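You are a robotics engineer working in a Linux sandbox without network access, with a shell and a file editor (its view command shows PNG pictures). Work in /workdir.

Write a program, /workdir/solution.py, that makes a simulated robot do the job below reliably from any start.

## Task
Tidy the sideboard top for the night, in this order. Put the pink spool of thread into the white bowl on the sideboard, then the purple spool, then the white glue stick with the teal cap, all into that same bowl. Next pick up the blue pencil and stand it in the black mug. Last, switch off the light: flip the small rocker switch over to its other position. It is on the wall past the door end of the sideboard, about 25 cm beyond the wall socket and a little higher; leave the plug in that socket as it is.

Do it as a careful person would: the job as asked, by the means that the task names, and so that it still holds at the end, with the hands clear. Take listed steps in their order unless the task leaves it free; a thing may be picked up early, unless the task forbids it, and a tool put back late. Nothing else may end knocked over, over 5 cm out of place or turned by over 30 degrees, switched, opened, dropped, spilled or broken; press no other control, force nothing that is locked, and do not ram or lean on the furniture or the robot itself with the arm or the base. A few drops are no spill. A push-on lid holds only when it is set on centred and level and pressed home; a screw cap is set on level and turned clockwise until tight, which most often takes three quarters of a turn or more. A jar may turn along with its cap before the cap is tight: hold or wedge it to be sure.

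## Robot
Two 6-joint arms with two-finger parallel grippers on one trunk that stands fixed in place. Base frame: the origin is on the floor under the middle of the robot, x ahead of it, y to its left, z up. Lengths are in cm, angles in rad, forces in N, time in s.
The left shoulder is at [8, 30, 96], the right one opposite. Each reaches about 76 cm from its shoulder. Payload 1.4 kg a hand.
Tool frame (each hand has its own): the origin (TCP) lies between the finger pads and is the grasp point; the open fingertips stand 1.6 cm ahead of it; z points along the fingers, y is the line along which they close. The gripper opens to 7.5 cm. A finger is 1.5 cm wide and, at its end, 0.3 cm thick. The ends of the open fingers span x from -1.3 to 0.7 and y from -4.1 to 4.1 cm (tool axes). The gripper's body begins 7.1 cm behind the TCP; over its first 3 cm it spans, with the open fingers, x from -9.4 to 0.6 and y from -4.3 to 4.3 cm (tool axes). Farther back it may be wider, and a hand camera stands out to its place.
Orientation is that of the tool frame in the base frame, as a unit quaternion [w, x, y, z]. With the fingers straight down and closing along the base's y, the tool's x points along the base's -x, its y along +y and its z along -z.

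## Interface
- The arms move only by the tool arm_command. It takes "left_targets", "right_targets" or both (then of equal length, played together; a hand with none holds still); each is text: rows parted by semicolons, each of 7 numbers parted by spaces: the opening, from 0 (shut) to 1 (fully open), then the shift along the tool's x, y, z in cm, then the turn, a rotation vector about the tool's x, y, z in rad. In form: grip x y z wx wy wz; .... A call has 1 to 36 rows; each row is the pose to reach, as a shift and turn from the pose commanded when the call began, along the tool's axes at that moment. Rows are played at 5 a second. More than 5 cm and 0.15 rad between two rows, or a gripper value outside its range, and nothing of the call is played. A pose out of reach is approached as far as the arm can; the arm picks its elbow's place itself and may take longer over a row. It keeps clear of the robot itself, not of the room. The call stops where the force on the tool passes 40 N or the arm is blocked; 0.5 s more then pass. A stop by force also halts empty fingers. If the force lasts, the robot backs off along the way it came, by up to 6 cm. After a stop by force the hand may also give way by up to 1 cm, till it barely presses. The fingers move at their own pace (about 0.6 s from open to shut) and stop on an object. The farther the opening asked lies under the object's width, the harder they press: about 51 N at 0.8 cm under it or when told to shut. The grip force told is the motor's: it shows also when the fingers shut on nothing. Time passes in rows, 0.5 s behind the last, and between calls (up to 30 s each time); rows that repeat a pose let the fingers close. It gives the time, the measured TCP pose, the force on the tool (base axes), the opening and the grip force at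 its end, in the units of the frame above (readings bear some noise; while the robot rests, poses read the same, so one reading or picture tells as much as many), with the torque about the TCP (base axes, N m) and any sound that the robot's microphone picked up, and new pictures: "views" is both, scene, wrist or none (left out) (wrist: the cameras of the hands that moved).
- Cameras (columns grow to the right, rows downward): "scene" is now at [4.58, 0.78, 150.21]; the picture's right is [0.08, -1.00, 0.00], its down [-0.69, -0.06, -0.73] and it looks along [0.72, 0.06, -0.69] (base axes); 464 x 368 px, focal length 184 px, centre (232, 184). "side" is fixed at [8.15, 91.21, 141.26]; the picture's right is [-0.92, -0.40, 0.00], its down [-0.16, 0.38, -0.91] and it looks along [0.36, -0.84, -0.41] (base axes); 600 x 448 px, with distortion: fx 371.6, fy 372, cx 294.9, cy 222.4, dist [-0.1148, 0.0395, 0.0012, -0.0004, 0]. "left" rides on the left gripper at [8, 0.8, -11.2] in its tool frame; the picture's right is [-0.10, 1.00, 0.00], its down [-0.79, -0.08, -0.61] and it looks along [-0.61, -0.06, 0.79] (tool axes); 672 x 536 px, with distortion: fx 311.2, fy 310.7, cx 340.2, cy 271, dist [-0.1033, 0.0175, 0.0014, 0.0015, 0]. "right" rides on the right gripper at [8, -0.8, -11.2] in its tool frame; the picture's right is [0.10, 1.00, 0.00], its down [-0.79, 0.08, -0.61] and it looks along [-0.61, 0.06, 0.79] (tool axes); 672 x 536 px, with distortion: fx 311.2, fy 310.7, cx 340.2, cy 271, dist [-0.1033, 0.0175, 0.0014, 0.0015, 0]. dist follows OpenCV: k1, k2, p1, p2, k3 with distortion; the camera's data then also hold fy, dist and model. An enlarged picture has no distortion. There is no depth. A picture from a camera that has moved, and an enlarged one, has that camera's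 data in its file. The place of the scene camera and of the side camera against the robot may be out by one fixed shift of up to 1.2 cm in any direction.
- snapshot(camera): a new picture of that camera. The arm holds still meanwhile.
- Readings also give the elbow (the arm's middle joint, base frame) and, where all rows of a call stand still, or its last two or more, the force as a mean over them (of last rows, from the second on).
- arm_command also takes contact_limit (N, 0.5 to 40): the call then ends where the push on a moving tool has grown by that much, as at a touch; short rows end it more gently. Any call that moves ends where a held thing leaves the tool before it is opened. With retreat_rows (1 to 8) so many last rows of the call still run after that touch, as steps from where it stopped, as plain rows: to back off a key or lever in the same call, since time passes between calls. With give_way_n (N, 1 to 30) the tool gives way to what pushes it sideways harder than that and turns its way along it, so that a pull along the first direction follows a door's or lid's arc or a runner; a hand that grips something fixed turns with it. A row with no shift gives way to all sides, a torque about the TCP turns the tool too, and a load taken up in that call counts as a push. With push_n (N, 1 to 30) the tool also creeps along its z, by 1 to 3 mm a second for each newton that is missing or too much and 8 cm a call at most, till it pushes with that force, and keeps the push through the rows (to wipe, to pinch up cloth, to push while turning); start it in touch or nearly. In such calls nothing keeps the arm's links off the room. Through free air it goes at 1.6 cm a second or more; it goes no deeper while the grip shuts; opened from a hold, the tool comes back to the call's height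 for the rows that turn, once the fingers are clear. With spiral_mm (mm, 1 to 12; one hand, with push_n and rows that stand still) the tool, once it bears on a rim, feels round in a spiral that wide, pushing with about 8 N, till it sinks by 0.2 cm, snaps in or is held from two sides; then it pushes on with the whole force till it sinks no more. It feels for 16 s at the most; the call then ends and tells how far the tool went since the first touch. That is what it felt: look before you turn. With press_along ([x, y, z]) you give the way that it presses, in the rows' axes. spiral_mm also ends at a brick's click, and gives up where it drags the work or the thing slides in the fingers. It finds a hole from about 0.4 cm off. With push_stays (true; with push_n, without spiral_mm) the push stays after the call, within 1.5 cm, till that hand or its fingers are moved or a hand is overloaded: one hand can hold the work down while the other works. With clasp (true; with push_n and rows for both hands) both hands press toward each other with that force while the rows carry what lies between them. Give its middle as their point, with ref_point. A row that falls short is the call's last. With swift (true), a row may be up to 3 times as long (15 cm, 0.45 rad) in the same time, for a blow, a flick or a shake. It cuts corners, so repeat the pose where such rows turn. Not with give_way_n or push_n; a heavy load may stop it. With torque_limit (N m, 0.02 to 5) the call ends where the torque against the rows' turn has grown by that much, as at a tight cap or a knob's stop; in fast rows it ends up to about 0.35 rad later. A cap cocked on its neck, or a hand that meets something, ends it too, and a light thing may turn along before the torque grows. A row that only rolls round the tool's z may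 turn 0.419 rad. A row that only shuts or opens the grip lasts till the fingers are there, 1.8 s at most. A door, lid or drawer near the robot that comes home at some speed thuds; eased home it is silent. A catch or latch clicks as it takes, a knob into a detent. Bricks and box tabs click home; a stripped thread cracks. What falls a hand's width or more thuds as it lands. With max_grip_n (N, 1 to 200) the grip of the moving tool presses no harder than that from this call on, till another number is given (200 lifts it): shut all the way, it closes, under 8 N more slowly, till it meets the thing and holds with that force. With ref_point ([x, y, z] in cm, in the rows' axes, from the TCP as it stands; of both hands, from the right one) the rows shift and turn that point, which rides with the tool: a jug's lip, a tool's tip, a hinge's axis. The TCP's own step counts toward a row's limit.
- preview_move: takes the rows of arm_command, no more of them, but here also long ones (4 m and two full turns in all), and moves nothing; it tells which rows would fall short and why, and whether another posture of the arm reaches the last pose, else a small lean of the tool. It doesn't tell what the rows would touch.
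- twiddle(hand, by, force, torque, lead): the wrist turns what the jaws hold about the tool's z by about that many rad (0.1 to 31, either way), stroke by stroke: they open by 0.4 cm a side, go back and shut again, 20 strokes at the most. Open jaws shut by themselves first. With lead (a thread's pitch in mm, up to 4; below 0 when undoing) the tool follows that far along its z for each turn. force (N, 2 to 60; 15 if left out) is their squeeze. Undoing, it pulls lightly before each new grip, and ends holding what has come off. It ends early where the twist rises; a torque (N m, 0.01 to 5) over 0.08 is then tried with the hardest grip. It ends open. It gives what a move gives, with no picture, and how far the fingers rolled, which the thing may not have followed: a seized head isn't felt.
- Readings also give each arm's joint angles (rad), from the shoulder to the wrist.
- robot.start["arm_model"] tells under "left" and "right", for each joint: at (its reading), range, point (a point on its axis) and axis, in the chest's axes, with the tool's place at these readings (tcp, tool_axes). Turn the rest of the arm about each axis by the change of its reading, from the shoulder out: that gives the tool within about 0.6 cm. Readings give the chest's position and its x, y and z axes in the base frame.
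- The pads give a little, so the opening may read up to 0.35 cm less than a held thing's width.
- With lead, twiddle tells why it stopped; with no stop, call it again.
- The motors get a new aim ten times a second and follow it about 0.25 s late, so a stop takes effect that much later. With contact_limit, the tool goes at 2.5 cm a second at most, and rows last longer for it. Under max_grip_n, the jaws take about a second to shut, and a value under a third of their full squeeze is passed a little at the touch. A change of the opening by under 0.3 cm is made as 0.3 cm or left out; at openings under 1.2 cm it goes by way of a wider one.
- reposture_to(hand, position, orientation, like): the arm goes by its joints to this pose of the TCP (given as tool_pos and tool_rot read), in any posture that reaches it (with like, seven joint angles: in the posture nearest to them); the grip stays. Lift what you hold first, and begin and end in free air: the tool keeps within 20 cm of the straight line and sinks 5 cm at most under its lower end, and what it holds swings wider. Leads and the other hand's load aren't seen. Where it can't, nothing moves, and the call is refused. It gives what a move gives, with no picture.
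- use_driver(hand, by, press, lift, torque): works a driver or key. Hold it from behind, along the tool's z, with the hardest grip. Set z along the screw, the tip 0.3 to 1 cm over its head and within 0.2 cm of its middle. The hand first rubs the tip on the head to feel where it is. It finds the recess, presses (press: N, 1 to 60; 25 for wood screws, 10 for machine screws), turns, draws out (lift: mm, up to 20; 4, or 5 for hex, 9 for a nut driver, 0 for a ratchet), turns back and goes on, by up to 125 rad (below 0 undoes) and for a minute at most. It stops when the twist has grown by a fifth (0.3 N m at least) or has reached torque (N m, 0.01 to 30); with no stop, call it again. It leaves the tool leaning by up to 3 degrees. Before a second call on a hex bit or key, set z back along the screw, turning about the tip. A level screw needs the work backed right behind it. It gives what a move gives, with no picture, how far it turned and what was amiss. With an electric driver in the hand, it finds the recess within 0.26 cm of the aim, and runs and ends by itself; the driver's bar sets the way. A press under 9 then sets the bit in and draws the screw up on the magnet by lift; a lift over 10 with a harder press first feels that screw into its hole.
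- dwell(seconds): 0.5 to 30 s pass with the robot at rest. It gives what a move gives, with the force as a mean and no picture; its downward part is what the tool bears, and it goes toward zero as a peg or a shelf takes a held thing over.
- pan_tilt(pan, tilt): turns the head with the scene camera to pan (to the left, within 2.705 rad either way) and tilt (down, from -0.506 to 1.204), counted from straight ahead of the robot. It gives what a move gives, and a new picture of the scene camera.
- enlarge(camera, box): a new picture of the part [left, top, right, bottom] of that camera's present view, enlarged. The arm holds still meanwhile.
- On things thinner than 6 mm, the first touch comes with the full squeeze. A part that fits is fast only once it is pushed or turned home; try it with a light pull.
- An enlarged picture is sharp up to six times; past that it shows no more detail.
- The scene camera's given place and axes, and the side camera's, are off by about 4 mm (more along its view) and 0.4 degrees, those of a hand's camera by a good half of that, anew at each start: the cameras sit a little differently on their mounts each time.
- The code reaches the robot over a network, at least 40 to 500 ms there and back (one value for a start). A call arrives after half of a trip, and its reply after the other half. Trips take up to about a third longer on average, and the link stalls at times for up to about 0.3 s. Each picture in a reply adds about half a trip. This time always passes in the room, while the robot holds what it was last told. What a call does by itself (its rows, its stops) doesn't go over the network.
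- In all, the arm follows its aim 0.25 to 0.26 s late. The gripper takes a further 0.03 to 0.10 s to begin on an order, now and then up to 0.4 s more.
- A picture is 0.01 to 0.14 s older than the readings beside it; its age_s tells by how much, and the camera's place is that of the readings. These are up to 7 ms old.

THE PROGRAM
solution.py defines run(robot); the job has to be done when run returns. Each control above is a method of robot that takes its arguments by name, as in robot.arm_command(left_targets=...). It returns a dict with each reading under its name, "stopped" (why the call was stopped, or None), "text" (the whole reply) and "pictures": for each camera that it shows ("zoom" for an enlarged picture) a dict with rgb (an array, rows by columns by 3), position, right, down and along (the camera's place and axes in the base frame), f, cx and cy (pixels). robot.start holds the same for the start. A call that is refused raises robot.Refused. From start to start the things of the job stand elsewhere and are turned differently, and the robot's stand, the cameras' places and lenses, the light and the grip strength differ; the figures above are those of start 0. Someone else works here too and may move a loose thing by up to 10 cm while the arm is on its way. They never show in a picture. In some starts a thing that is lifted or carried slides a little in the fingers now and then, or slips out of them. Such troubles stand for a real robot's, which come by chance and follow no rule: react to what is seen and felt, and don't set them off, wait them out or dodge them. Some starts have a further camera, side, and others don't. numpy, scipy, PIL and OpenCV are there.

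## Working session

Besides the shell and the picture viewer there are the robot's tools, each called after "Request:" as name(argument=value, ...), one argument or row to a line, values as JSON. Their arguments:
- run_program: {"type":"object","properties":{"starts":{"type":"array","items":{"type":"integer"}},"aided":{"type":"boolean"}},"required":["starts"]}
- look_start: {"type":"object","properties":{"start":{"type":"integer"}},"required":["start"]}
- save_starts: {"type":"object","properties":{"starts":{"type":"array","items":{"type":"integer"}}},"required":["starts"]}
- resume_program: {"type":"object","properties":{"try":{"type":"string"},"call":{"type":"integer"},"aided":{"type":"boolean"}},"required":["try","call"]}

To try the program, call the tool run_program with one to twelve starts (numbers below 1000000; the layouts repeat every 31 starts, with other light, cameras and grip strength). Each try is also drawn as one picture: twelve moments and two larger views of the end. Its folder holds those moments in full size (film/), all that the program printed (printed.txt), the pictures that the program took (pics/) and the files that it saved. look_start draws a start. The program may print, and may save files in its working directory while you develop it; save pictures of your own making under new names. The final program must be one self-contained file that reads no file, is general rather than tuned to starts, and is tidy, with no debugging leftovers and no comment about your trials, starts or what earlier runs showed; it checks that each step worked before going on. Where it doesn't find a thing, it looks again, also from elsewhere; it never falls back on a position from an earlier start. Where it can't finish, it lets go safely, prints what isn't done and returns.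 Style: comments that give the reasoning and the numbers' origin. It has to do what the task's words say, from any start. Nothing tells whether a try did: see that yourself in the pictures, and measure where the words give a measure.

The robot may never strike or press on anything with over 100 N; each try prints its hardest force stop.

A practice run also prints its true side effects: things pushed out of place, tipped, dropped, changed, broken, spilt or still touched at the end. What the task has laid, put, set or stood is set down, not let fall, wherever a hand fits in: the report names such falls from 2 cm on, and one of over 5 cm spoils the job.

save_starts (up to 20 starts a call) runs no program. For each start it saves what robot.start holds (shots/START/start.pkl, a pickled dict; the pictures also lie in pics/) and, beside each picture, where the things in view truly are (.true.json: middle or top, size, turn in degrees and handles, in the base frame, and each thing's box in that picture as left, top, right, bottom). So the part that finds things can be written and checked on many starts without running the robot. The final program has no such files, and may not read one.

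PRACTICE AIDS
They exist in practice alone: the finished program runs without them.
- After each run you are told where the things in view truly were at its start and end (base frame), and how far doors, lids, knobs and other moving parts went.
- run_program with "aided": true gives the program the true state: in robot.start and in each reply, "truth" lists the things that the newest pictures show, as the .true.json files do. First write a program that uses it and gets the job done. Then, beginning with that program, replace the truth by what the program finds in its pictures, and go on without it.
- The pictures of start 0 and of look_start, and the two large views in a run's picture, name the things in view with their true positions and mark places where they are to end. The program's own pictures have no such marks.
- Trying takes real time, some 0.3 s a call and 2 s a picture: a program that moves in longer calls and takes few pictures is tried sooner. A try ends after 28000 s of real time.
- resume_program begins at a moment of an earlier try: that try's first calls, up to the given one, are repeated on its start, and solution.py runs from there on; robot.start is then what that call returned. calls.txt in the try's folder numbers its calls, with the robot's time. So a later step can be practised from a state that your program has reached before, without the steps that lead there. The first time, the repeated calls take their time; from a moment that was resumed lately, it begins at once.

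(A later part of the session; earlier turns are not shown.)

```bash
        for limit in (force, force + 8, force + 16):
            self.go(position, axes, 0.5, touch=limit)
            if self.position[2] < position[2] + short:
                return True
        return False

    def set_opening(self, opening):
        self.opening = opening
        self.command(np.zeros((4, 6)))

    def holds(self, width):
        """Whether the fingers rest on something this thick; the pads give by up to 0.35 cm."""
        return 0.5 * width < self.read("opening") < 1.15 * width + 0.3

    def check_hold(self):
        if self.held and self.read("opening") < SHAPES[self.held[0]].radius:
            name, self.held = self.held[0], None
            raise Setback(f"the {name} slipped out of the fingers")

    def outline(self):
        """What rides with the tool, as groups of spheres in tool axes."""
        groups = list(hand_spheres(max(self.opening, self.read("opening"))))
        return groups + [thing_spheres(*self.held)] if self.held else groups

    def look(self, room, doubt=0.03):
        """Take a picture, and learn from it how the hand is truly turned, up to 2 doubts off."""
        picture = self.robot.snapshot(camera=self.side)["pictures"][self.side]
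        degrees = round(np.degrees(2 * doubt))
        steps = np.radians(np.arange(-degrees, degrees + 1))
        correction = align_with_room(self.own_view(picture), room,
                                     np.column_stack(grid(steps, steps, steps)), doubt)
        self.twist = self.twist @ self.axes.T @ correction @ self.axes
        return self.own_view(picture)

    def look_closer(self, view, centre, half):
        reply = self.robot.enlarge(camera=self.side, box=view.box_round(centre, half))
        return self.own_view(reply["pictures"]["zoom"])

    def own_view(self, picture):
        """The picture with its camera turned about the TCP, and shifted, to where it truly is."""
        view, position, axes = View(picture), self.position, self.axes
        correction = axes @ self.twist @ axes.T
        view.position = position + correction @ (view.position - self.read("tool_pos"))
        view.axes = correction @ view.axes
        left, right, rest = hand_spheres(self.read("opening"))
        for spheres in (left, right, rest[rest[:, 2] > -10], *self.outline()[3:]):
            view.mask_out(np.column_stack([position + spheres[:, :3] @ axes.T, spheres[:, 3]]))
        return view


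@dataclass(frozen=True)
class Plan:
    """A pose at which a hand takes or leaves a thing, and the place from which it comes in."""
    cost: float
    arm: Arm
    position: np.ndarray
    axes: np.ndarray
    entry: np.ndarray

    def following(self, before, after):
        """The same plan for a thing that has shifted and turned a little."""
        spin = turn(np.cross(before.axis, after.axis) * np.sign(before.axis @ after.axis) * UP)
        position = after.centre + spin @ (self.position - before.centre)
        return replace(self, position=position, axes=spin @ self.axes,
                       entry=position + spin @ (self.entry - self.position))


# ---------------------------------------------------------------- what is where

WORK_MIDDLE = np.array([48.0, 15.0, TOP])  # the part of the top that the arms can reach
WORK_HALF = np.array([24.0, 40.0, 6.0])
DRIFT = 2.0  # a hand's offset changes by less than this from one posture to another


class World:
    """The things' places, as the head measures them, and the room that they leave."""

    def __init__(self):
        self.things = {}
        self.iron = None  # points of its outline
        self.wall = None  # a Thing whose axis points into the wall
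        self.room = np.eye(3)  # the room's axes

    def inside(self, name, vessel):
        return (name != vessel and name in self.things and vessel in self.things
                and norm(flat(self.things[name].centre - self.things[vessel].centre))
                < SHAPES[vessel].radius)

    def update(self, name, thing):
        """Take over a thing's new place; a vessel takes along what is in it."""
        shift = thing.centre - self.things[name].centre
        for other in [other for other in self.things if self.inside(other, name)]:
            self.things[other] = self.things[other].shifted(shift)
        self.things[name] = thing

    def register(self, arm, name, seen):
        """Reconcile what a hand's camera saw with what was known. Returns whether it had moved.

        Things rest on the top, so a difference in height is the hand's own. So is a small
        difference sideways, whereas a large one means that the thing was moved.
        """
        known, shape = self.things[name], SHAPES[name]
        height = TOP + (shape.length / 2 if seen.upright else shape.radius)
        aside = flat(known.centre - seen.centre)
        # Until the first look the errors of head and hand, 2 and 2.5 cm at worst, are unknown.
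        moved = (norm(aside) > (DRIFT if arm.located else 4.5)
                 or abs(known.axis @ seen.axis) < 0.98)
        shift = (height - seen.centre[2]) * UP + (0 if moved else aside)
        arm.offset = arm.offset + shift
        self.update(name, seen.shifted(shift))
        return moved

    def from_iron(self, points):
        """How far points lie outside the iron's outline."""
        if self.iron is None:
            return np.full(points.shape[:-1], 99.0)
        sides = heading(np.arange(16) * np.pi / 8).T
        return (points @ sides - (self.iron @ sides).max(0)).max(-1)

    def from_bowl(self, points):
        """The distance to the bowl's shell, which is 0.3 cm thick."""
        away, height = norm(flat(points - self.things[BOWL].centre)), points[..., 2] - TOP
        gaps = []
        for start, (run, rise) in zip(BOWL_PROFILE, np.diff(BOWL_PROFILE, axis=0)):
            out, up = away - start[0], height - start[1]
            share = np.clip((out * run + up * rise) / (run ** 2 + rise ** 2), 0, 1)
            gaps.append(np.hypot(out - share * run, up - share * rise))
        return np.min(gaps, 0) - 0.1

    def clearance(self, positions, axes, spheres, ignore=()):
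        """For each pose, the least gap between spheres that ride with the tool and all else."""
        points = positions[:, None] + spheres[:, :3] @ axes.swapaxes(1, 2)
        height = points[..., 2] - TOP

        def beyond(side, end):
            return np.hypot(side.clip(0), end.clip(0)) + np.maximum(side, end).clip(None, 0)

        iron = self.from_iron(points)
        # Fingertips, and what they hold, have to come near the top.
        gaps = [height + 2.0 * (spheres[:, 2] > -4), beyond(iron, height - IRON_BODY),
                beyond(iron + 3.5, height - IRON_HANDLE)]
        if self.wall:
            gaps.append((self.wall.centre - points) @ self.wall.axis - 1)
        for name, thing in self.things.items():
            if name in ignore:
                continue
            if name == BOWL:
                gaps.append(self.from_bowl(points))
                continue
            offset = points - thing.centre
            along = offset @ thing.axis
            away = np.sqrt(np.maximum(np.einsum("...i,...i", offset, offset) - along ** 2, 0))
            gap = beyond(away - SHAPES[name].radius, abs(along) - SHAPES[name].length / 2)
            # Brushing what lies in the bowl does little harm, and the mug's handle is on one
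            # side only, so these count as farther off.
            gaps.append(gap + 0.7 * self.inside(name, BOWL))
            if name == MUG:
                gaps.append(beyond(away - MUG_HANDLE, height - SHAPES[MUG].length + 1) + 1)
        return (np.min(gaps, 0) - spheres[:, 3]).min(1)

    def search(self, view, name, near=None, within=99.0):
        """Look for one thing in one picture, anywhere or within a distance of a place."""
        if name in (BOWL, MUG):
            if near is None:
                return find_vessel(view, name, WORK_MIDDLE, WORK_HALF[:2])
            return find_vessel(view, name, near, (within, within))
        home = vessel_for(name)
        pixel = find_within(view, name, home, self.things[home]) if home in self.things else None

        def allowed(place):  # the iron's dial and buttons are as teal as the glue stick's cap
            return (self.from_iron(place) > 0 and (abs(place - WORK_MIDDLE) < WORK_HALF + 8).all()
                    and (near is None or norm(flat(place - near)) < within))

        if pixel is None:
            return find_pencil(view) if name == PENCIL else find_cylinder(view, name, allowed)
        vessel = self.things[home].centre
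        if name == PENCIL:
            return Thing(flat(vessel) + (TOP + MUG_FLOOR + SHAPES[name].length / 2) * UP, UP)
        # What shows of a thing in the bowl is its near side, at about the bowl's mid-height.
        place = view.at_height(pixel, vessel[2] - 0.4) + unit(flat(vessel - view.position))
        return Thing(vessel + (place - vessel) * min(1, 3.5 / norm(place - vessel)), UP)


def vessel_for(name):
    return MUG if name == PENCIL else BOWL


# ---------------------------------------------------------------- choosing poses

HOVER = 7.0  # from this far above a grasp the camera sees the thing clear of the fingers
GRIP_HEIGHT = {PINK: 2.9, PURPLE: 2.9, GLUE: 4.8}  # when standing: at or just above the middle
PENCIL_GRIP = 3.6  # from its middle; the 12.2 cm below keep the fingers above the mug's rim
APPROACH_PLAY, RELEASE_PLAY = 2.4, 1.0  # by how much the fingers open wider than the thing


def cheapest(arm, positions, axes, entries, costs, surcharge=None, limit=np.inf):
    """The cheapest of the poses that the arm can take, if it costs less than the limit.

    A price on joints near their stops is added, and the surcharge, a function of the poses.
    Both take long to work out, so the poses go in batches, the most promising first.
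    """
    order, best = np.argsort(costs), None
    for batch in np.array_split(order, max(len(order) // 100, 1)):
        batch = batch[costs[batch] < limit]
        total = costs[batch]
        if surcharge and len(batch):
            total = total + surcharge(positions[batch], axes[batch], entries[batch])
        batch, total = batch[total < limit], total[total < limit]
        if len(batch):
            slack = arm.solve(np.vstack([positions[batch], entries[batch]]),
                              np.vstack([axes[batch]] * 2))[1].reshape(2, -1).min(0)
            total = total + np.where(slack > 0.05, 20 * (0.28 - slack).clip(0) ** 2, np.inf)
            if total.min() < limit:
                limit, index = total.min(), batch[total.argmin()]
                best = Plan(limit, arm, positions[index], axes[index], entries[index])
    return best


def crowding(world, spheres, wanted, ignore):
    """A price on coming nearer to things than wanted, on the way in; infinite for a collision."""
    def price(positions, axes, entries):
        gap = np.min([world.clearance(positions + share * (entries - positions), axes, spheres,
                                      ignore) for share in (0, 0.3, 1)], 0)
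        return np.where(gap > 0.1, 2 * (wanted - gap).clip(0) ** 2, np.inf)
    return price


def plan_bowl(world, arm, name, held, limit):
    """Where in the bowl, and how, to set down what the hand holds (given in tool axes)."""
    bowl = world.things[BOWL].centre
    spots = np.vstack([np.zeros(3), 1.2 * heading(np.arange(6) * np.pi / 3),
                       2.3 * heading(np.arange(12) * np.pi / 6)])
    swing, tilt, spot = grid(np.radians(np.arange(-80, 81, 20)), np.radians(np.arange(-10, 61, 10)),
                             range(len(spots)))
    axes, spot = hand_axes(arm.facing(bowl) + swing, tilt), spots[spot]
    body = thing_spheres(name, held)
    positions = flat(bowl + spot - axes @ held.centre)
    # Lower the thing until one of its edges meets the bowl's inside.
    edges = positions[:, None] + body[body[:, 3] == 0, :3] @ axes.swapaxes(1, 2)
    bottom = TOP + np.interp(norm(flat(edges - bowl)), *BOWL_PROFILE.T)
    positions[:, 2] = (bottom - edges[..., 2]).max(1)
    lowest = edges[..., 2].min(1) + positions[:, 2] - TOP
    entries = positions + np.outer(SHAPES[BOWL].length + 2.5 - lowest, UP)
    costs = 0.2 * swing ** 2
    if name == GLUE:
        # Standing, it could topple later. So it is laid as flat as the hand can: lying across
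        # the bowl, its middle is 2.4 cm above the top.
        costs += 0.6 * ((positions + axes @ held.centre)[:, 2] - TOP - 2.4).clip(0) ** 2
    else:
        # Spools go side by side near the wall, on their end or on their side, and so leave a
        # lane for the stick.
        lean = np.arccos(abs(axes @ held.axis)[:, 2].clip(0, 1))
        others = [thing.centre for other, thing in world.things.items()
                  if other != name and world.inside(other, BOWL)]
        beside = others[0] if others else bowl + [2.3, 0, 0]
        costs += (0.25 * norm(flat(bowl + spot - beside)) + 0.4 * (2.3 - norm(spot))
                  + 1.5 * (lowest - 0.7).clip(0) + 2 * np.minimum(lean, np.pi / 2 - lean) ** 2)
    of_hand = crowding(world, np.vstack(hand_spheres(2 * SHAPES[name].radius + RELEASE_PLAY)),
                       1.5, [name])
    of_body = crowding(world, body, 1.1, [name, BOWL])
    return cheapest(arm, positions, axes, entries, costs,
                    lambda *poses: of_hand(*poses) + of_body(*poses), limit)


def plan_mug(world, arm, name, held, limit):
    """How to stand the held pencil in the mug, leaning away from the hand and near the rim."""
    mug = world.things[MUG].centre
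    down = held.axis * np.sign(held.axis @ held.centre)  # the longer end goes in
    foot = held.centre + SHAPES[name].length / 2 * down
    swing, lean = grid(np.radians(np.arange(-90, 91, 15)), np.radians([8, 14, 20, 26]))
    yaw = arm.facing(mug) + swing
    axes = hand_axes(yaw, np.pi / 2 - np.arctan2(down[2], down[0]) - lean)
    # The foot enters at the mug's middle. At the end the shaft is 1 cm short of the rim.
    aside = MUG_INSIDE - SHAPES[name].radius - 1 - (SHAPES[MUG].length - MUG_FLOOR) * np.tan(lean)
    positions = flat(mug) + heading(yaw) * aside[:, None] + (TOP + MUG_FLOOR) * UP - axes @ foot
    entries = flat(mug) + (TOP + SHAPES[MUG].length + 2.5) * UP - axes @ foot
    costs = 0.4 * swing ** 2 + 10 * (lean - np.radians(14)) ** 2
    return cheapest(arm, positions, axes, entries, costs,
                    crowding(world, np.vstack(hand_spheres(3.0)), 2.2, [name]), limit)


def plan_leaving(world, arm, name, held, limit=np.inf):
    return (plan_mug if name == PENCIL else plan_bowl)(world, arm, name, held, limit)


def plan_sight(world, arm, vessel, yaw):
    """A pose, near this yaw, from which the hand's camera has a vessel's whole rim in view."""
    rim = world.things[vessel].centre + SHAPES[vessel].length / 2 * UP
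    swing, tilt, height = grid(np.radians(np.arange(-60, 61, 20)),
                               np.radians(np.arange(10, 51, 10)), np.arange(14, 23, 2.0))
    axes = hand_axes(yaw + swing, tilt)
    # Clear of the fingers, the camera sees from 3 degrees behind their direction to 33 ahead.
    cameras = rim + height[:, None] * (UP - np.tan(tilt + 0.25)[:, None] * heading(yaw + swing))
    positions = cameras - axes @ HAND_CAMERA
    costs = 0.5 * swing ** 2 + 2 * (tilt - 0.55) ** 2 + 0.05 * height
    ignore = [arm.held[0]] if arm.held else []
    return cheapest(arm, positions, axes, positions, costs,
                    crowding(world, np.vstack(arm.outline()), 3 if arm.located else 5, ignore))


def in_tool_axes(thing, position, axes):
    """A thing as the hand will hold it: closing, the fingers centre and straighten it."""
    return Thing((thing.centre - position) @ axes * [1, 0, 1], unit(thing.axis @ axes * [1, 0, 1]))


def grasp_poses(name, thing, yaw, tilt):
    """The tool's poses for taking a thing with these yaws, at one tilt."""
    # The fingers reach farther to the side away from the camera, so aim 0.3 cm short.
    positions = flat(thing.centre - 0.3 * heading(yaw))
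    tips = 1.6 * np.cos(tilt) + 0.75 * abs(np.sin(tilt))  # their lowest corner, below the TCP
    if thing.upright:
        height = GRIP_HEIGHT[name]
    elif name == PENCIL:
        positions, height = flat(thing.centre + PENCIL_GRIP * heading(yaw)), tips
    else:
        height = tips + 0.3
    return positions + (TOP + height) * UP, hand_axes(yaw, tilt)


def plan_grasp(world, arms, name):
    """The hand and pose for taking a thing that are best for taking and for leaving it."""
    thing, plans = world.things[name], []
    yaw = np.radians(np.arange(-180, 180, 10))
    tilts = range(-30, 51, 10) if name == GLUE else range(0, 51, 10)
    if not thing.upright:
        yaw = bearing(thing.axis) + np.array([0, np.pi])
        # Leaning back over the pencil, the hand needs to swing up less far at the mug.
        tilts = range(-30, 11, 10) if name == PENCIL else range(-20, 51, 10)
    price = crowding(world, np.vstack(hand_spheres(2 * SHAPES[name].radius + APPROACH_PLAY)),
                     2.0, [name])
    for arm, tilt in product(arms, np.radians(tilts)):
        positions, axes = grasp_poses(name, thing, yaw, tilt)
        swing = np.angle(np.exp(1j * (yaw - arm.facing(thing.centre))))
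        costs = 0.1 * swing ** 2 + 0.3 * arm.parked
        costs += 0.3 * (tilt + 0.6) if name == PENCIL else 0.4 * (tilt - 0.3) ** 2
        plans.append(cheapest(arm, positions, axes, positions + HOVER * UP, costs,
                              lambda *poses: 2 * price(*poses)))
    best, limit = None, np.inf
    for plan in sorted(filter(None, plans), key=lambda plan: plan.cost):
        held = in_tool_axes(thing, plan.position, plan.axes)
        leaving = plan_leaving(world, plan.arm, name, held, limit - plan.cost)
        if leaving:
            limit = plan.cost + leaving.cost
            best = replace(plan, cost=limit)
    return best


def plan_route(world, arm, position, axes):
    """The tool's poses on the way to a pose: the flattest arc over the things that keeps clear."""
    goal, slack = arm.solve(position[None], axes[None])
    if slack[0] < 0:
        raise Setback(f"the {arm.side} arm can't reach {np.round(position)}")
    share = np.linspace(0, 1, 400)[:, None]
    spheres, best = np.vstack(arm.outline()), (-np.inf, None)
    for lift, lead in product((0, 0.06, 0.12, 0.2, 0.3, 0.45), (0, 0.2)):
        # Swinging the shoulder back lifts the hand in any posture; lead lifts it before it leaves.
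        onward = np.clip((share - lead) / (1 - 2 * lead), 0, 1)
        joints = arm.joints + onward * (goal - arm.joints)
        joints[:, 1] -= lift * np.minimum(np.sin(np.pi * share[:, 0]) * (1 + 3.5 * lead), 1)
        positions, turned, _ = arm.forward(joints)
        gaps = world.clearance(positions[::7], turned[::7], spheres)
        # Near its ends the way can't be freer than they are.
        wanted = np.minimum(2.5 if arm.located else 5, np.minimum(
            gaps[0] + 8 * share[::7, 0], gaps[-1] + 8 * (1 - share[::7, 0])) - 0.3)
        best = max(best, ((gaps - wanted).min(), (positions, turned)), key=lambda pair: pair[0])
        if best[0] >= 0:
            break
    if best[0] < -1.8:
        raise Setback(f"no free way for the {arm.side} arm to {np.round(position)}")
    return best[1]


# ---------------------------------------------------------------- the job

# Where a hand waits (place, yaw, tilt), out of the head camera's view of the top and the switch.
PARKING = {"left": ((25, 55, 105), 0.7, 0.45), "right": ((36, -40, 101), -0.3, 0.45)}
# Places from which a hand's camera looks over the top for a thing that the head doesn't see.
LOOKOUTS = (("right", (38, -4, 100), 0.7, 0.35), ("left", (42, 18, 101), -0.3, 0.3),
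            ("left", (42, 38, 101), 0.2, 0.3), ("right", (48, -12, 101), 0.4, 0.5))
HEAD_ON_TOP = (0.2, 0.95)  # pan and tilt that bring the work to the picture's middle
ATTEMPTS = 6


class Job:
    def __init__(self, robot):
        self.robot, self.world = robot, World()
        self.arms = {side: Arm(robot, side) for side in ("left", "right")}
        self.taken_at = None  # the Plan by which the held thing was picked up

    # ---- moving and looking

    def travel(self, arm, position, axes):
        for other in self.arms.values():
            if other is not arm:
                self.park(other)
        arm.follow(*plan_route(self.world, arm, position, axes), 2.0 if arm.held else 3.2)

    def park(self, arm):
        if not arm.parked:
            place, yaw, tilt = PARKING[arm.side]
            route = plan_route(self.world, arm, place + arm.offset, hand_axes(yaw, tilt))
            arm.follow(*route, 3.2)
            arm.parked = True

    def prepare(self):
        """Learn the room's axes and the hands' twists, and clear the view."""
        world = self.world
        yaws = np.outer(np.radians(np.arange(-40, 41)), UP)
        turned = align_with_room(View(self.robot.start["pictures"]["scene"]), np.eye(3), yaws, 1.0)
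        world.room = turn(-turn_vector(turned)[2] * UP)
        for arm in self.arms.values():
            # Straight up first: the hand starts low, and maybe beside the mug.
            arm.go(arm.position + (98.5 - arm.position[2]) * UP)
            arm.look(world.room, doubt=0.1)
            self.park(arm)
        world.wall = self.find_switch()[0]

    def head_view(self, pan, tilt):
        return View(self.robot.pan_tilt(pan=pan, tilt=tilt)["pictures"]["scene"])

    def head_closer(self, view, centre, half):
        reply = self.robot.enlarge(camera="scene", box=view.box_round(centre, half))
        return View(reply["pictures"]["zoom"])

    def survey(self, needed):
        """Find everything anew with the head; look with the hands for needed things it misses."""
        world = self.world
        for arm in self.arms.values():
            self.park(arm)
        whole = self.head_view(*HEAD_ON_TOP)
        # Two halves that overlap by a pencil's length; enlarged, a spool is some 25 px wide.
        views = [self.head_closer(whole, WORK_MIDDLE + [0, side * 16, 3], (22, 24, 3))
                 for side in (-1, 1)]
        world.iron, world.things = find_iron(whole), {}
        for name in (BOWL, MUG, *FOR_THE_BOWL, PENCIL):
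            found = [thing for view in views if (thing := world.search(view, name))]
            if found:
                world.things[name] = max(found, key=lambda thing: thing.score)
        for side, place, yaw, tilt in LOOKOUTS:
            if all(name in world.things for name in needed):
                break
            arm = self.arms[side]
            arm.opening = FULLY_OPEN
            self.travel(arm, place + arm.offset, hand_axes(yaw, tilt))
            view = arm.look(world.room)
            for name in needed:
                if name not in world.things and (thing := world.search(view, name)):
                    world.things[name] = thing
        return [name for name in needed if name not in world.things]

    def measure_vessel(self, arm, vessel, within):
        """The bowl or mug as the hand's camera sees it, if it sees it well."""
        seen = find_vessel(arm.look(self.world.room), vessel, self.world.things[vessel].centre,
                           (within, within), np.arange(-2.75, 2.8, 0.25))
        return seen if seen and seen.score > 0.5 else None

    def sight_vessel(self, arm, vessel, yaw):
        """Look down on the bowl or mug, to learn where the hand is against it."""
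        for _ in range(3):
            plan = plan_sight(self.world, arm, vessel, yaw)
            if plan is None:
                raise Setback(f"the {arm.side} hand can't look into the {vessel}")
            self.travel(arm, plan.position, plan.axes)
            seen = self.measure_vessel(arm, vessel, 12)
            if seen and not self.world.register(arm, vessel, seen):
                arm.located = True
                return
            if not (seen or self.vessel_moved(vessel)):
                break
        raise Setback(f"the {vessel} is no longer where it was")

    def vessel_moved(self, vessel):
        """Whether the head sees the bowl or mug in a new place, which is then noted."""
        known = self.world.things[vessel].centre
        view = self.head_closer(self.head_view(*HEAD_ON_TOP), known, (18, 18, 4))
        seen = self.world.search(view, vessel, known, 12)
        moved = seen and seen.score > 0.5 and norm(seen.centre - known) > 1.5
        if moved:
            self.world.update(vessel, seen)
        return moved

    def inspect(self, arm, name):
        """Measure a thing and its neighbours from above. Returns whether any of them had moved."""
        world, shape = self.world, SHAPES[name]
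        view = arm.look(world.room)
        seen = world.search(view, name, world.things[name].centre, 15)
        if seen is None:
            raise Setback(f"the {name} is no longer where it was")
        if name != PENCIL:
            colour = seen.centre + np.mean(shape.parts[0][1:]) * seen.axis
            seen = size_up(arm.look_closer(view, colour, 2.6), name, seen) or seen
        view.position -= arm.offset
        moved = world.register(arm, name, seen)
        view.position += arm.offset
        for other, known in world.things.items():
            if other != name and not world.inside(other, vessel_for(other)):
                found = world.search(view, other, known.centre, 11)
                if (found and found.score > 0.8 and norm(found.centre - view.position) < 35
                        and norm(found.centre - known.centre) > DRIFT):
                    world.update(other, found)
                    moved = True
        return moved

    # ---- taking and leaving

    def pick(self, name):
        """Take a thing, and return the arm that holds it."""
        world = self.world
        for _ in range(5):
            plan, expected = plan_grasp(world, self.arms.values(), name), world.things[name]
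            if plan is None:
                raise Setback(f"there is no free way to grasp the {name}")
            arm = plan.arm
            arm.opening = 2 * SHAPES[name].radius + APPROACH_PLAY
            if not arm.located:
                self.sight_vessel(arm, BOWL, arm.facing(world.things[BOWL].centre))
            self.travel(arm, plan.entry, plan.axes)
            if self.inspect(arm, name):
                continue
            plan = plan.following(expected, world.things[name])
            if self.descend(plan, name):
                return arm
            arm.go(plan.entry)
            self.inspect(arm, name)
        raise Setback(f"the {name} doesn't stay in one place")

    def descend(self, plan, name):
        """Go down on a thing and lift it. Returns False if it was moved meanwhile."""
        world, arm, thing = self.world, plan.arm, self.world.things[name]
        # Stage by stage, each joint keeps its direction and with that its lag.
        for above in (HOVER - 2, 2.5):
            arm.go(plan.position + above * UP, plan.axes)
        view = arm.look(world.room)
        seen = world.search(view, name, thing.centre, 15)
        if seen and seen.score > 0.88 and norm(seen.centre - thing.centre) < 1.2:
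            arm.offset = arm.offset + flat(thing.centre - seen.centre)
        elif not still_shows(view, name, thing):
            return False
        arm.go(plan.position + 1.2 * UP, plan.axes, 0.8)
        if name == PENCIL:
            # The pencil is so thin that the fingertips have to feel for the top.
            arm.settle(plan.position + 1.0 * UP, plan.axes, 0.35)
            arm.lower(plan.position - 1.8 * UP, plan.axes, 2.4, 7)
            arm.offset = arm.offset + (plan.position[2] - arm.position[2]) * UP
        else:
            arm.go(plan.position, plan.axes, 0.8)
            arm.settle(plan.position, plan.axes, 0.3)
        held = in_tool_axes(thing, arm.position, arm.axes)
        arm.set_opening(0)
        if not arm.holds(2 * SHAPES[name].radius):
            self.let_go(arm, name, plan.entry)
            raise Setback(f"the fingers missed the {name}")
        arm.held, self.taken_at = (name, held), plan
        del world.things[name]
        arm.go(plan.entry, pace=1.2)
        return True

    def let_go(self, arm, name, way_out):
        arm.held = None
        arm.set_opening(2 * SHAPES[name].radius + (2.2 if name == PENCIL else RELEASE_PLAY))
        arm.go(way_out, pace=1.2)

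    def come_over_vessel(self, arm):
        """Bring the held thing above its vessel, and return the plan for setting it down."""
        world, name = self.world, arm.held[0]
        vessel = vessel_for(name)
        for _ in range(4):
            plan, expected = plan_leaving(world, arm, *arm.held), world.things[vessel]
            if plan is None:
                raise Setback(f"there is no free way into the {vessel}")
            # With the fingers more than 45 degrees from straight down, the camera looks past it.
            if plan.axes[2, 2] > -0.7:
                self.sight_vessel(arm, vessel, bearing(np.cross(plan.axes[:, 1], UP)))
            if norm(world.things[vessel].centre - expected.centre) > 0.1:
                continue
            self.travel(arm, plan.entry, plan.axes)
            seen = self.measure_vessel(arm, vessel, 12)
            if not (world.register(arm, vessel, seen) if seen else self.vessel_moved(vessel)):
                return plan
        raise Setback(f"the {vessel} doesn't stay in one place")

    def place(self, arm):
        """Set the held thing down in its vessel."""
        plan = self.come_over_vessel(arm)
        name, held = arm.held
        arm.go(plan.entry - 0.6 * UP, plan.axes)
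        arm.settle(plan.entry - 1.0 * UP, plan.axes, 0.5)
        for share in (0.5, 0.15):
            stage = plan.position + share * (plan.entry - plan.position)
            if not arm.lower(stage, plan.axes, 1.5, 20):
                arm.go(plan.entry)
                raise Setback(f"the {name} met something on its way into the {vessel_for(name)}")
        # A little too deep is better than too high: the soft joints take it up.
        arm.lower(plan.position - 0.4 * UP, plan.axes, 0.8, 10)
        self.world.things[name] = Thing(arm.position + arm.axes @ held.centre, arm.axes @ held.axis)
        # Back along the fingers from the pencil, which stands between them; else straight up.
        back = plan.position - 6 * plan.axes[:, 2] + 1.5 * UP
        self.let_go(arm, name, back if name == PENCIL else plan.entry)

    def recover(self):
        """Put a thing that is still held back where it stood, and get the hands clear."""
        for arm in self.arms.values():
            if arm.held:
                name, plan = arm.held[0], self.taken_at
                self.travel(arm, plan.entry, plan.axes)
                arm.lower(plan.position + 2 * UP, plan.axes, 1.0, 20)
                arm.lower(plan.position - 0.8 * UP, plan.axes, 1.0, 10)
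                self.let_go(arm, name, plan.entry)
            elif not arm.parked and arm.position[2] < TOP + 12:
                arm.go(flat(arm.position) + (TOP + 12) * UP)

    def put_away(self, name):
        """Bring one thing into its vessel. Returns whether it is seen there."""
        vessel = vessel_for(name)
        for attempt in range(ATTEMPTS + 1):
            try:
                self.recover()
                if attempt or name not in self.world.things or vessel not in self.world.things:
                    missing = self.survey([BOWL, vessel, name])
                    if missing:
                        print(f"Not seen anywhere: {', '.join(missing)}")
                        return False
                if self.world.inside(name, vessel):
                    return True
                if attempt < ATTEMPTS:
                    self.place(self.pick(name))
            except (Setback, self.robot.Refused) as setback:
                print(f"Setback with the {name}: {setback}")
        return False

    # ---- the switch

    def find_switch(self):
        """The switch's plate and its rocker's lean as the head sees them, or (None, None)."""
        room = self.world.room
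        for pan in (-0.4, -0.75, 0.0):
            whole = self.head_view(pan, 0.45)
            # The wall lies just within the arms' reach, a switch at about elbow height above it.
            near = np.array([74.0, 70 * np.tan(pan), 118.0])
            wide = self.head_closer(whole, near, (1, 28, 22))
            for _ in range(3):
                rough = find_plate(wide, room, near, (28, 22), np.arange(-15, 16, 3), 0.05, 0.2)
                if rough is None:
                    break
                view = self.head_closer(whole, rough.centre, (1, 8, 8))
                plate = find_plate(view, room, rough.centre, (2, 2), np.arange(-8, 8.1, 0.5),
                                   0.04, 0.08)
                lean = rocker_lean(view, room, plate) if plate else None
                if lean is not None and 0.25 < abs(lean) < 1.3:  # 7 degrees on 5.5 cm are 0.67 cm
                    return plate, lean
                wide.mask_out(np.array([[*rough.centre, 0.7 * PLATE]]))  # the socket is as large
        return None, None

    def press_rocker(self, plate, lean):
        """Press the half of the rocker that stands out, with the shut fingers, until it clicks."""
        world, arm, inward = self.world, self.arms["right"], plate.axis
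        arm.opening = 0
        spot = plate.centre + np.sign(lean) * 0.3 * ROCKER[1] * UP - ROCKER_PROUD * inward
        # Pointing upwards brings the wrist nearer to the shoulder's height, and so reaches farther.
        swing, tilt = grid(np.radians(np.arange(-20, 21, 5)), np.radians(np.arange(85, 126, 5)))
        axes = hand_axes(bearing(inward) + swing, tilt)
        positions = spot - axes @ np.array([0.0, 0.0, 1.6]) - np.outer(0.7 * abs(np.cos(tilt)), inward)
        # The head's measure of the wall's distance is rough, so plan as deep as the arm can go.
        for depth in np.arange(3, -5, -0.5):
            plan = cheapest(arm, positions + depth * inward, axes, positions - 5 * inward,
                            (tilt - np.pi / 2) ** 2 + swing ** 2)
            if plan:
                break
        else:
            raise Setback("the switch is out of reach")
        touch = plan.position - depth * inward
        # The camera is below the fingers and looks upwards, so it sees the plate from lower down.
        self.travel(arm, touch - 11 * inward - 5 * UP, plan.axes)
        for back, within in ((11, 6), (5.5, 2)):
            arm.go(touch - back * inward - 0.45 * back * UP, plan.axes)
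            view = arm.look_closer(arm.look(world.room), plate.centre, (1, 5 + within, 5 + within))
            seen = find_plate(view, world.room, plate.centre, (within, within),
                              np.arange(-within, within, 0.2), 0.012, 0.06)
            if seen is None:
                raise Setback("the hand doesn't see the switch")
            arm.offset = arm.offset + plate.centre - seen.centre
        arm.go(touch - 3.5 * inward, plan.axes)
        arm.go(touch - 1.5 * inward, plan.axes)
        arm.settle(touch - 1.2 * inward, plan.axes, 0.35)
        # In steps, with more force each time; friction alone may pass for the first ones.
        for depth, force in ((0.0, 15), (0.7, 15), (1.4, 22), (2.2, 30)):
            arm.go(touch + depth * inward, plan.axes, 0.4, touch=force)
            if "click" in str(arm.reading.get("heard")):
                break
        arm.go(touch - 10 * inward)

    def flip_switch(self):
        """Returns whether the rocker is seen in its other position."""
        before = None
        for attempt in range(ATTEMPTS + 1):
            try:
                for arm in self.arms.values():
                    self.park(arm)
                plate, lean = self.find_switch()
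                if plate is None:
                    print("Not seen anywhere: light switch")
                    return False
                before, self.world.wall = before or lean, plate
                if lean * before < 0:
                    return True
                if attempt < ATTEMPTS:
                    self.press_rocker(plate, lean)
            except (Setback, self.robot.Refused) as setback:
                print(f"Setback with the switch: {setback}")
        return False


def run(robot):
    job = Job(robot)
    job.prepare()
    left = [name for name in (*FOR_THE_BOWL, PENCIL) if not job.put_away(name)]
    if not job.flip_switch():
        left.append("light switch")
    print("Not done: " + ", ".join(left) if left else "All done.")
EOF
python3 - <<'EOF'
p=open('/workdir/dev/p1_sight.py').read()
p=p.replace("def hand_spheres(opening):","HAND_CAMERA = np.array([8.0, 0.0, -11.2])  # in tool axes\n\n\ndef hand_spheres(opening):")
open('/workdir/dev/p1_sight.py','w').write(p)
h=open('/workdir/dev/shim_hooks.py').read()
h=h.replace(""" + f'\\n              floor {job.world.floor:.2f} bias {job.world.bias}'""","")
h=h.replace("after=lambda r, j, *a: 'inspect' + _w(j))","after=lambda r, j, a, n: f'inspect moved={r} ' + _d(n, j.world.things[n]))")
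h=h.replace("_wrap(Job, 'confirm_vessel', after=lambda r, j, a, v: f'confirm {r:.2f} ' + _d(v, j.world.things[v]))","""_wrap(Job, 'measure_vessel', after=lambda r, j, a, v, w: 'measure ' + _d(v, r))
_wrap(Job, 'vessel_moved', after=lambda r, j, v: f'vessel_moved {r}')
_wrap(Job, 'sight_vessel')
_wrap(Job, 'come_over_vessel', after=lambda r, j, a: 'leave ' + _pl(r))
_wrap(Job, 'pick')
_wrap(World, 'register', after=lambda r, w, a, n, s: f'register {n} moved={r} offset={a.offset}')
_wrap(globals(), 'still_shows', after=lambda r, *a: f'still_shows {r}')""")
h=h.replace("held={p.arm.held}","held={p.arm.held and (p.arm.held[1].centre, p.arm.held[1].axis)}")
open('/workdir/dev/shim_hooks.py','w').write(h)
s=open('/workdir/dev/shim.py').read()
s=s.replace("if 'sound' in l.lower()","if 'heard' in l.lower()")
s=s.replace("""ih = f"inhand-err{(_true(a_.held[0]) - a_.position) @ a_.axes - a_.held[1].centre} z""","""ih = f"IH{np.round((_true(a_.held[0]) - a_.read('tool_pos')) @ a_.axes - a_.held[1].centre, 1)} z""")
s=s.replace("pos={g('tool_pos')}","pos={g('tool_pos') + (job.arms[side].offset if job else 0)}")
s=s.replace("""f"STOP {rep['stopped'].replace('the force on the tool changed by as much as was asked', 'touch')}" if""","""f"STOP {rep['stopped'].replace('the force on the tool changed by as much as was asked', 'touch').split('; the comm')[0]}" if""")
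open('/workdir/dev/shim.py','w').write(s)
t=open('/workdir/dev/t6.py').read().replace("['scene']),80)","['scene']))").replace("a.parked=True","a.parked=a.located=True")
t=t.replace("""${p.cost:.1f}'""","""${p.cost:.1f}'+(f' h{(l.position+l.axes@h.centre)[2]-80:.1f}' if n==GLUE else '')""").replace("""        o+=f' | {p.arm""","""        o+=(f' | {p.arm""").replace("else '').replace","else '')).replace")
open('/workdir/dev/t6.py','w').write(t)
EOF
python3 dev/build.py shim; (python3 dev/t6.py $(seq 0 15) > /tmp/a.txt &  python3 dev/t6.py $(seq 16 30) > /tmp/b.txt; wait); cat /tmp/a.txt /tmp/b.txt
```

```text
 0 | l (-30,40) 3.1>(4,50) 1.3 $0.6 | l (-30,20) 2.2>(4,20) 1.1 $1.7 | l (-50,50) 3.8>(4,50) 0.7 $7.0 h5.4 | l (127,0) 2.0>(9,76) 2.1 $0.9 4s
 1 | l (-20,40) 1.6>(-1,50) 1.3 $1.2 | l (-80,20) 2.1>(-1,10) 1.2 $1.7 | l (-50,50) 3.8>(-1,50) 0.7 $7.0 h5.4 | l (86,10) 0.9>(32,86) 2.3 $5.5 4s
 2 | r (30,40) 3.0>(-4,50) 1.3 $0.6 | l (-40,30) 2.8>(-28,20) 1.3 $1.5 | l (-50,30) 5.1>(-48,30) 0.9 $6.5 h5.4 | l (-119,0) 2.0>(-1,76) 2.1 $0.9 3s
 3 | l (-50,40) 3.3>(-5,50) 1.2 $0.6 | l (30,40) 2.0>(-25,20) 1.5 $1.9 | l (-40,30) 3.5>(-105,30) 1.2 $6.3 h5.4 | l (88,0) 2.0>(8,76) 2.1 $0.9 3s
 4 | r (30,30) 1.9>(3,50) 1.4 $0.7 | l (-50,30) 3.2>(-25,20) 1.3 $1.6 | l (-40,40) 3.0>(-105,40) 1.0 $6.7 h5.4 | l (-27,0) 2.0>(14,76) 2.1 $0.5 4s
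 5 | r (40,10) 1.7>(7,30) 1.2 $1.1 | r (30,30) 3.2>(27,20) 1.3 $1.6 | r (50,40) 5.2>(107,40) 1.1 $6.2 h5.4 | l (-106,10) 2.0>(7,86) 2.3 $0.9 3s
 6 | l (-40,40) 2.0>(-39,50) 1.2 $1.0 | l (-100,30) 2.4>(-59,20) 1.3 $1.8 | l (-20,20) 2.3>(-79,20) 0.9 $6.6 h5.4 | l (126,-20) 2.0>(2,62) 2.0 $1.2 4s
 7 | l (-60,40) 3.3>(7,50) 1.2 $0.7 | l (-50,30) 2.4>(-33,20) 1.3 $1.6 | l (-40,20) 4.3>(-93,20) 0.9 $6.5 h5.4 | l (-75,0) 2.0>(3,76) 2.1 $0.6 4s
 8 | r (0,40) 2.1>(8,50) 1.2 $0.7 | l (-60,20) 2.2>(-25,10) 1.2 $1.7 | l (-30,20) 4.5>(-105,20) 1.2 $6.2 h5.4 | l (99,0) 2.0>(16,76) 2.1 $0.7 3s
 9 | l (-40,40) 2.2>(-1,50) 1.3 $0.5 | l (-50,30) 1.9>(-1,20) 1.3 $1.7 | l (-40,50) 3.8>(-1,50) 0.7 $7.0 h5.4 | l (15,10) 0.8>(13,86) 2.3 $6.0 4s
10 | r (40,40) 2.4>(-4,50) 1.3 $0.6 | l (-60,20) 1.9>(-28,20) 1.1 $1.8 | r (40,40) 3.8>(36,40) 1.0 $6.2 h5.4 | l (-104,0) 2.0>(6,76) 2.1 $0.7 5s
11 | l (-60,30) 1.8>(-8,50) 1.3 $0.9 | l (-60,30) 3.2>(-28,20) 1.3 $1.5 | l (-50,20) 5.1>(-108,20) 1.2 $6.2 h5.4 | l (94,0) 2.0>(2,76) 2.1 $0.7 4s
12 | r (80,40) 1.9>(30,50) 1.3 $0.9 | l (-40,30) 3.2>(18,20) 1.2 $1.8 | l (-20,30) 2.3>(-62,30) 0.7 $6.9 h5.4 | l (86,0) 2.0>(8,76) 2.1 $0.7 5s
13 | r (20,40) 2.2>(3,50) 1.3 $0.6 | l (-80,30) 2.5>(-25,20) 1.3 $1.6 | l (-40,20) 5.1>(-45,20) 0.8 $6.5 h5.4 | l (56,0) 2.0>(6,76) 2.1 $0.6 5s
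14 | l (-10,40) 2.0>(1,50) 1.3 $0.6 | l (-10,30) 3.2>(1,20) 1.3 $1.6 | l (-40,50) 3.6>(1,50) 0.7 $7.0 h5.4 | l (91,0) 2.0>(19,76) 2.1 $0.8 5s
15 | l (-20,40) 2.3>(3,50) 1.3 $0.6 | l (-40,30) 2.3>(3,20) 1.3 $1.6 | l (-30,50) 2.1>(3,50) 0.7 $7.0 h5.4 | l (-90,0) 2.0>(12,76) 2.1 $0.7 5s
16 | l (50,50) 1.9>(4,50) 1.1 $1.0 | l (-60,0) 2.3>(4,10) 1.3 $1.8 | r (60,50) 3.8>(92,60) 0.8 $7.3 h5.5 | l (-68,10) 2.0>(18,86) 2.3 $0.7 4s
17 | r (20,40) 3.3>(-1,50) 1.3 $0.6 | l (-20,30) 1.8>(-30,20) 1.3 $1.8 | r (30,30) 5.1>(39,30) 0.9 $6.5 h5.4 | l (-87,0) 2.0>(0,76) 2.1 $0.6 4s
18 | r (60,10) 2.0>(2,40) 1.3 $1.1 | l (-40,30) 2.6>(-27,20) 1.3 $1.6 | l (-50,40) 5.2>(-107,40) 1.0 $6.8 h5.4 | l (-89,0) 2.0>(-2,76) 2.1 $0.6 3s
19 | l (-40,30) 1.7>(-3,40) 1.2 $1.0 | l (-50,40) 2.0>(-23,20) 1.4 $1.8 | l (-40,20) 5.1>(-43,50) 0.8 $6.6 h5.4 | l (103,-20) 2.0>(4,62) 2.0 $1.4 4s
20 | l (-20,30) 2.7>(-19,50) 1.1 $0.9 | l (-50,30) 3.2>(1,20) 1.3 $1.6 | r (50,50) 3.7>(6,50) 0.7 $7.2 h5.4 | l (-126,-20) 2.0>(3,62) 2.0 $1.3 4s
21 | l (-30,20) 1.9>(-8,40) 1.2 $0.8 | l (-10,30) 3.0>(-28,20) 1.3 $1.6 | l (0,30) 1.9>(-108,30) 1.2 $6.4 h5.4 | l (-73,10) 2.0>(3,86) 2.3 $0.7 4s
22 | l (0,40) 2.1>(-8,50) 1.2 $0.7 | l (-40,20) 1.9>(-28,10) 1.2 $1.7 | l (-50,20) 3.7>(-108,20) 1.2 $6.2 h5.4 | l (73,0) 2.0>(8,76) 2.1 $0.7 3s
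23 | r (50,40) 3.2>(-1,50) 1.3 $0.6 | r (80,30) 2.2>(-1,30) 1.2 $2.1 | l (-50,30) 5.1>(-90,30) 0.8 $7.4 h5.4 | l (-109,0) 2.0>(-3,76) 2.1 $0.7 4s
24 | l (-50,30) 2.0>(3,40) 1.2 $0.6 | l (-40,30) 3.2>(3,20) 1.3 $1.6 | l (-40,50) 3.8>(3,50) 0.7 $7.0 h5.4 | NONE 4s
25 | l (-40,40) 2.0>(3,50) 1.3 $0.6 | l (10,40) 2.0>(3,20) 1.5 $1.9 | l (-50,50) 3.8>(3,50) 0.7 $7.3 h5.4 | l (85,0) 2.0>(16,76) 2.1 $0.7 5s
26 | r (70,40) 2.0>(3,50) 1.3 $0.7 | l (-10,50) 1.9>(-25,30) 1.1 $2.1 | l (-30,40) 2.3>(-105,40) 1.1 $6.6 h5.4 | l (100,-10) 1.9>(3,72) 2.2 $1.0 5s
27 | r (20,40) 3.3>(4,50) 1.3 $0.6 | l (10,40) 2.0>(-25,20) 1.5 $1.8 | l (-10,40) 2.0>(-105,40) 1.1 $6.5 h5.4 | l (87,0) 2.0>(5,76) 2.1 $0.7 5s
28 | r (30,40) 2.1>(20,50) 1.2 $1.0 | r (70,50) 1.9>(60,40) 1.1 $2.7 | l (-40,30) 4.5>(-43,20) 1.0 $6.9 h5.5 | l (76,0) 2.0>(4,76) 2.1 $0.7 5s
29 | l (-70,20) 2.1>(8,40) 1.2 $0.8 | l (-10,10) 1.6>(-32,20) 1.2 $2.2 | l (-30,30) 5.1>(48,30) 1.2 $6.3 h5.4 | l (105,0) 2.0>(9,76) 2.1 $0.8 4s
30 | r (30,40) 1.8>(6,50) 1.2 $0.9 | l (-30,30) 2.1>(-28,20) 1.3 $1.6 | l (0,20) 2.0>(-108,20) 1.2 $6.3 h5.4 | l (-128,-20) 2.0>(4,62) 2.0 $1.1 5s
```

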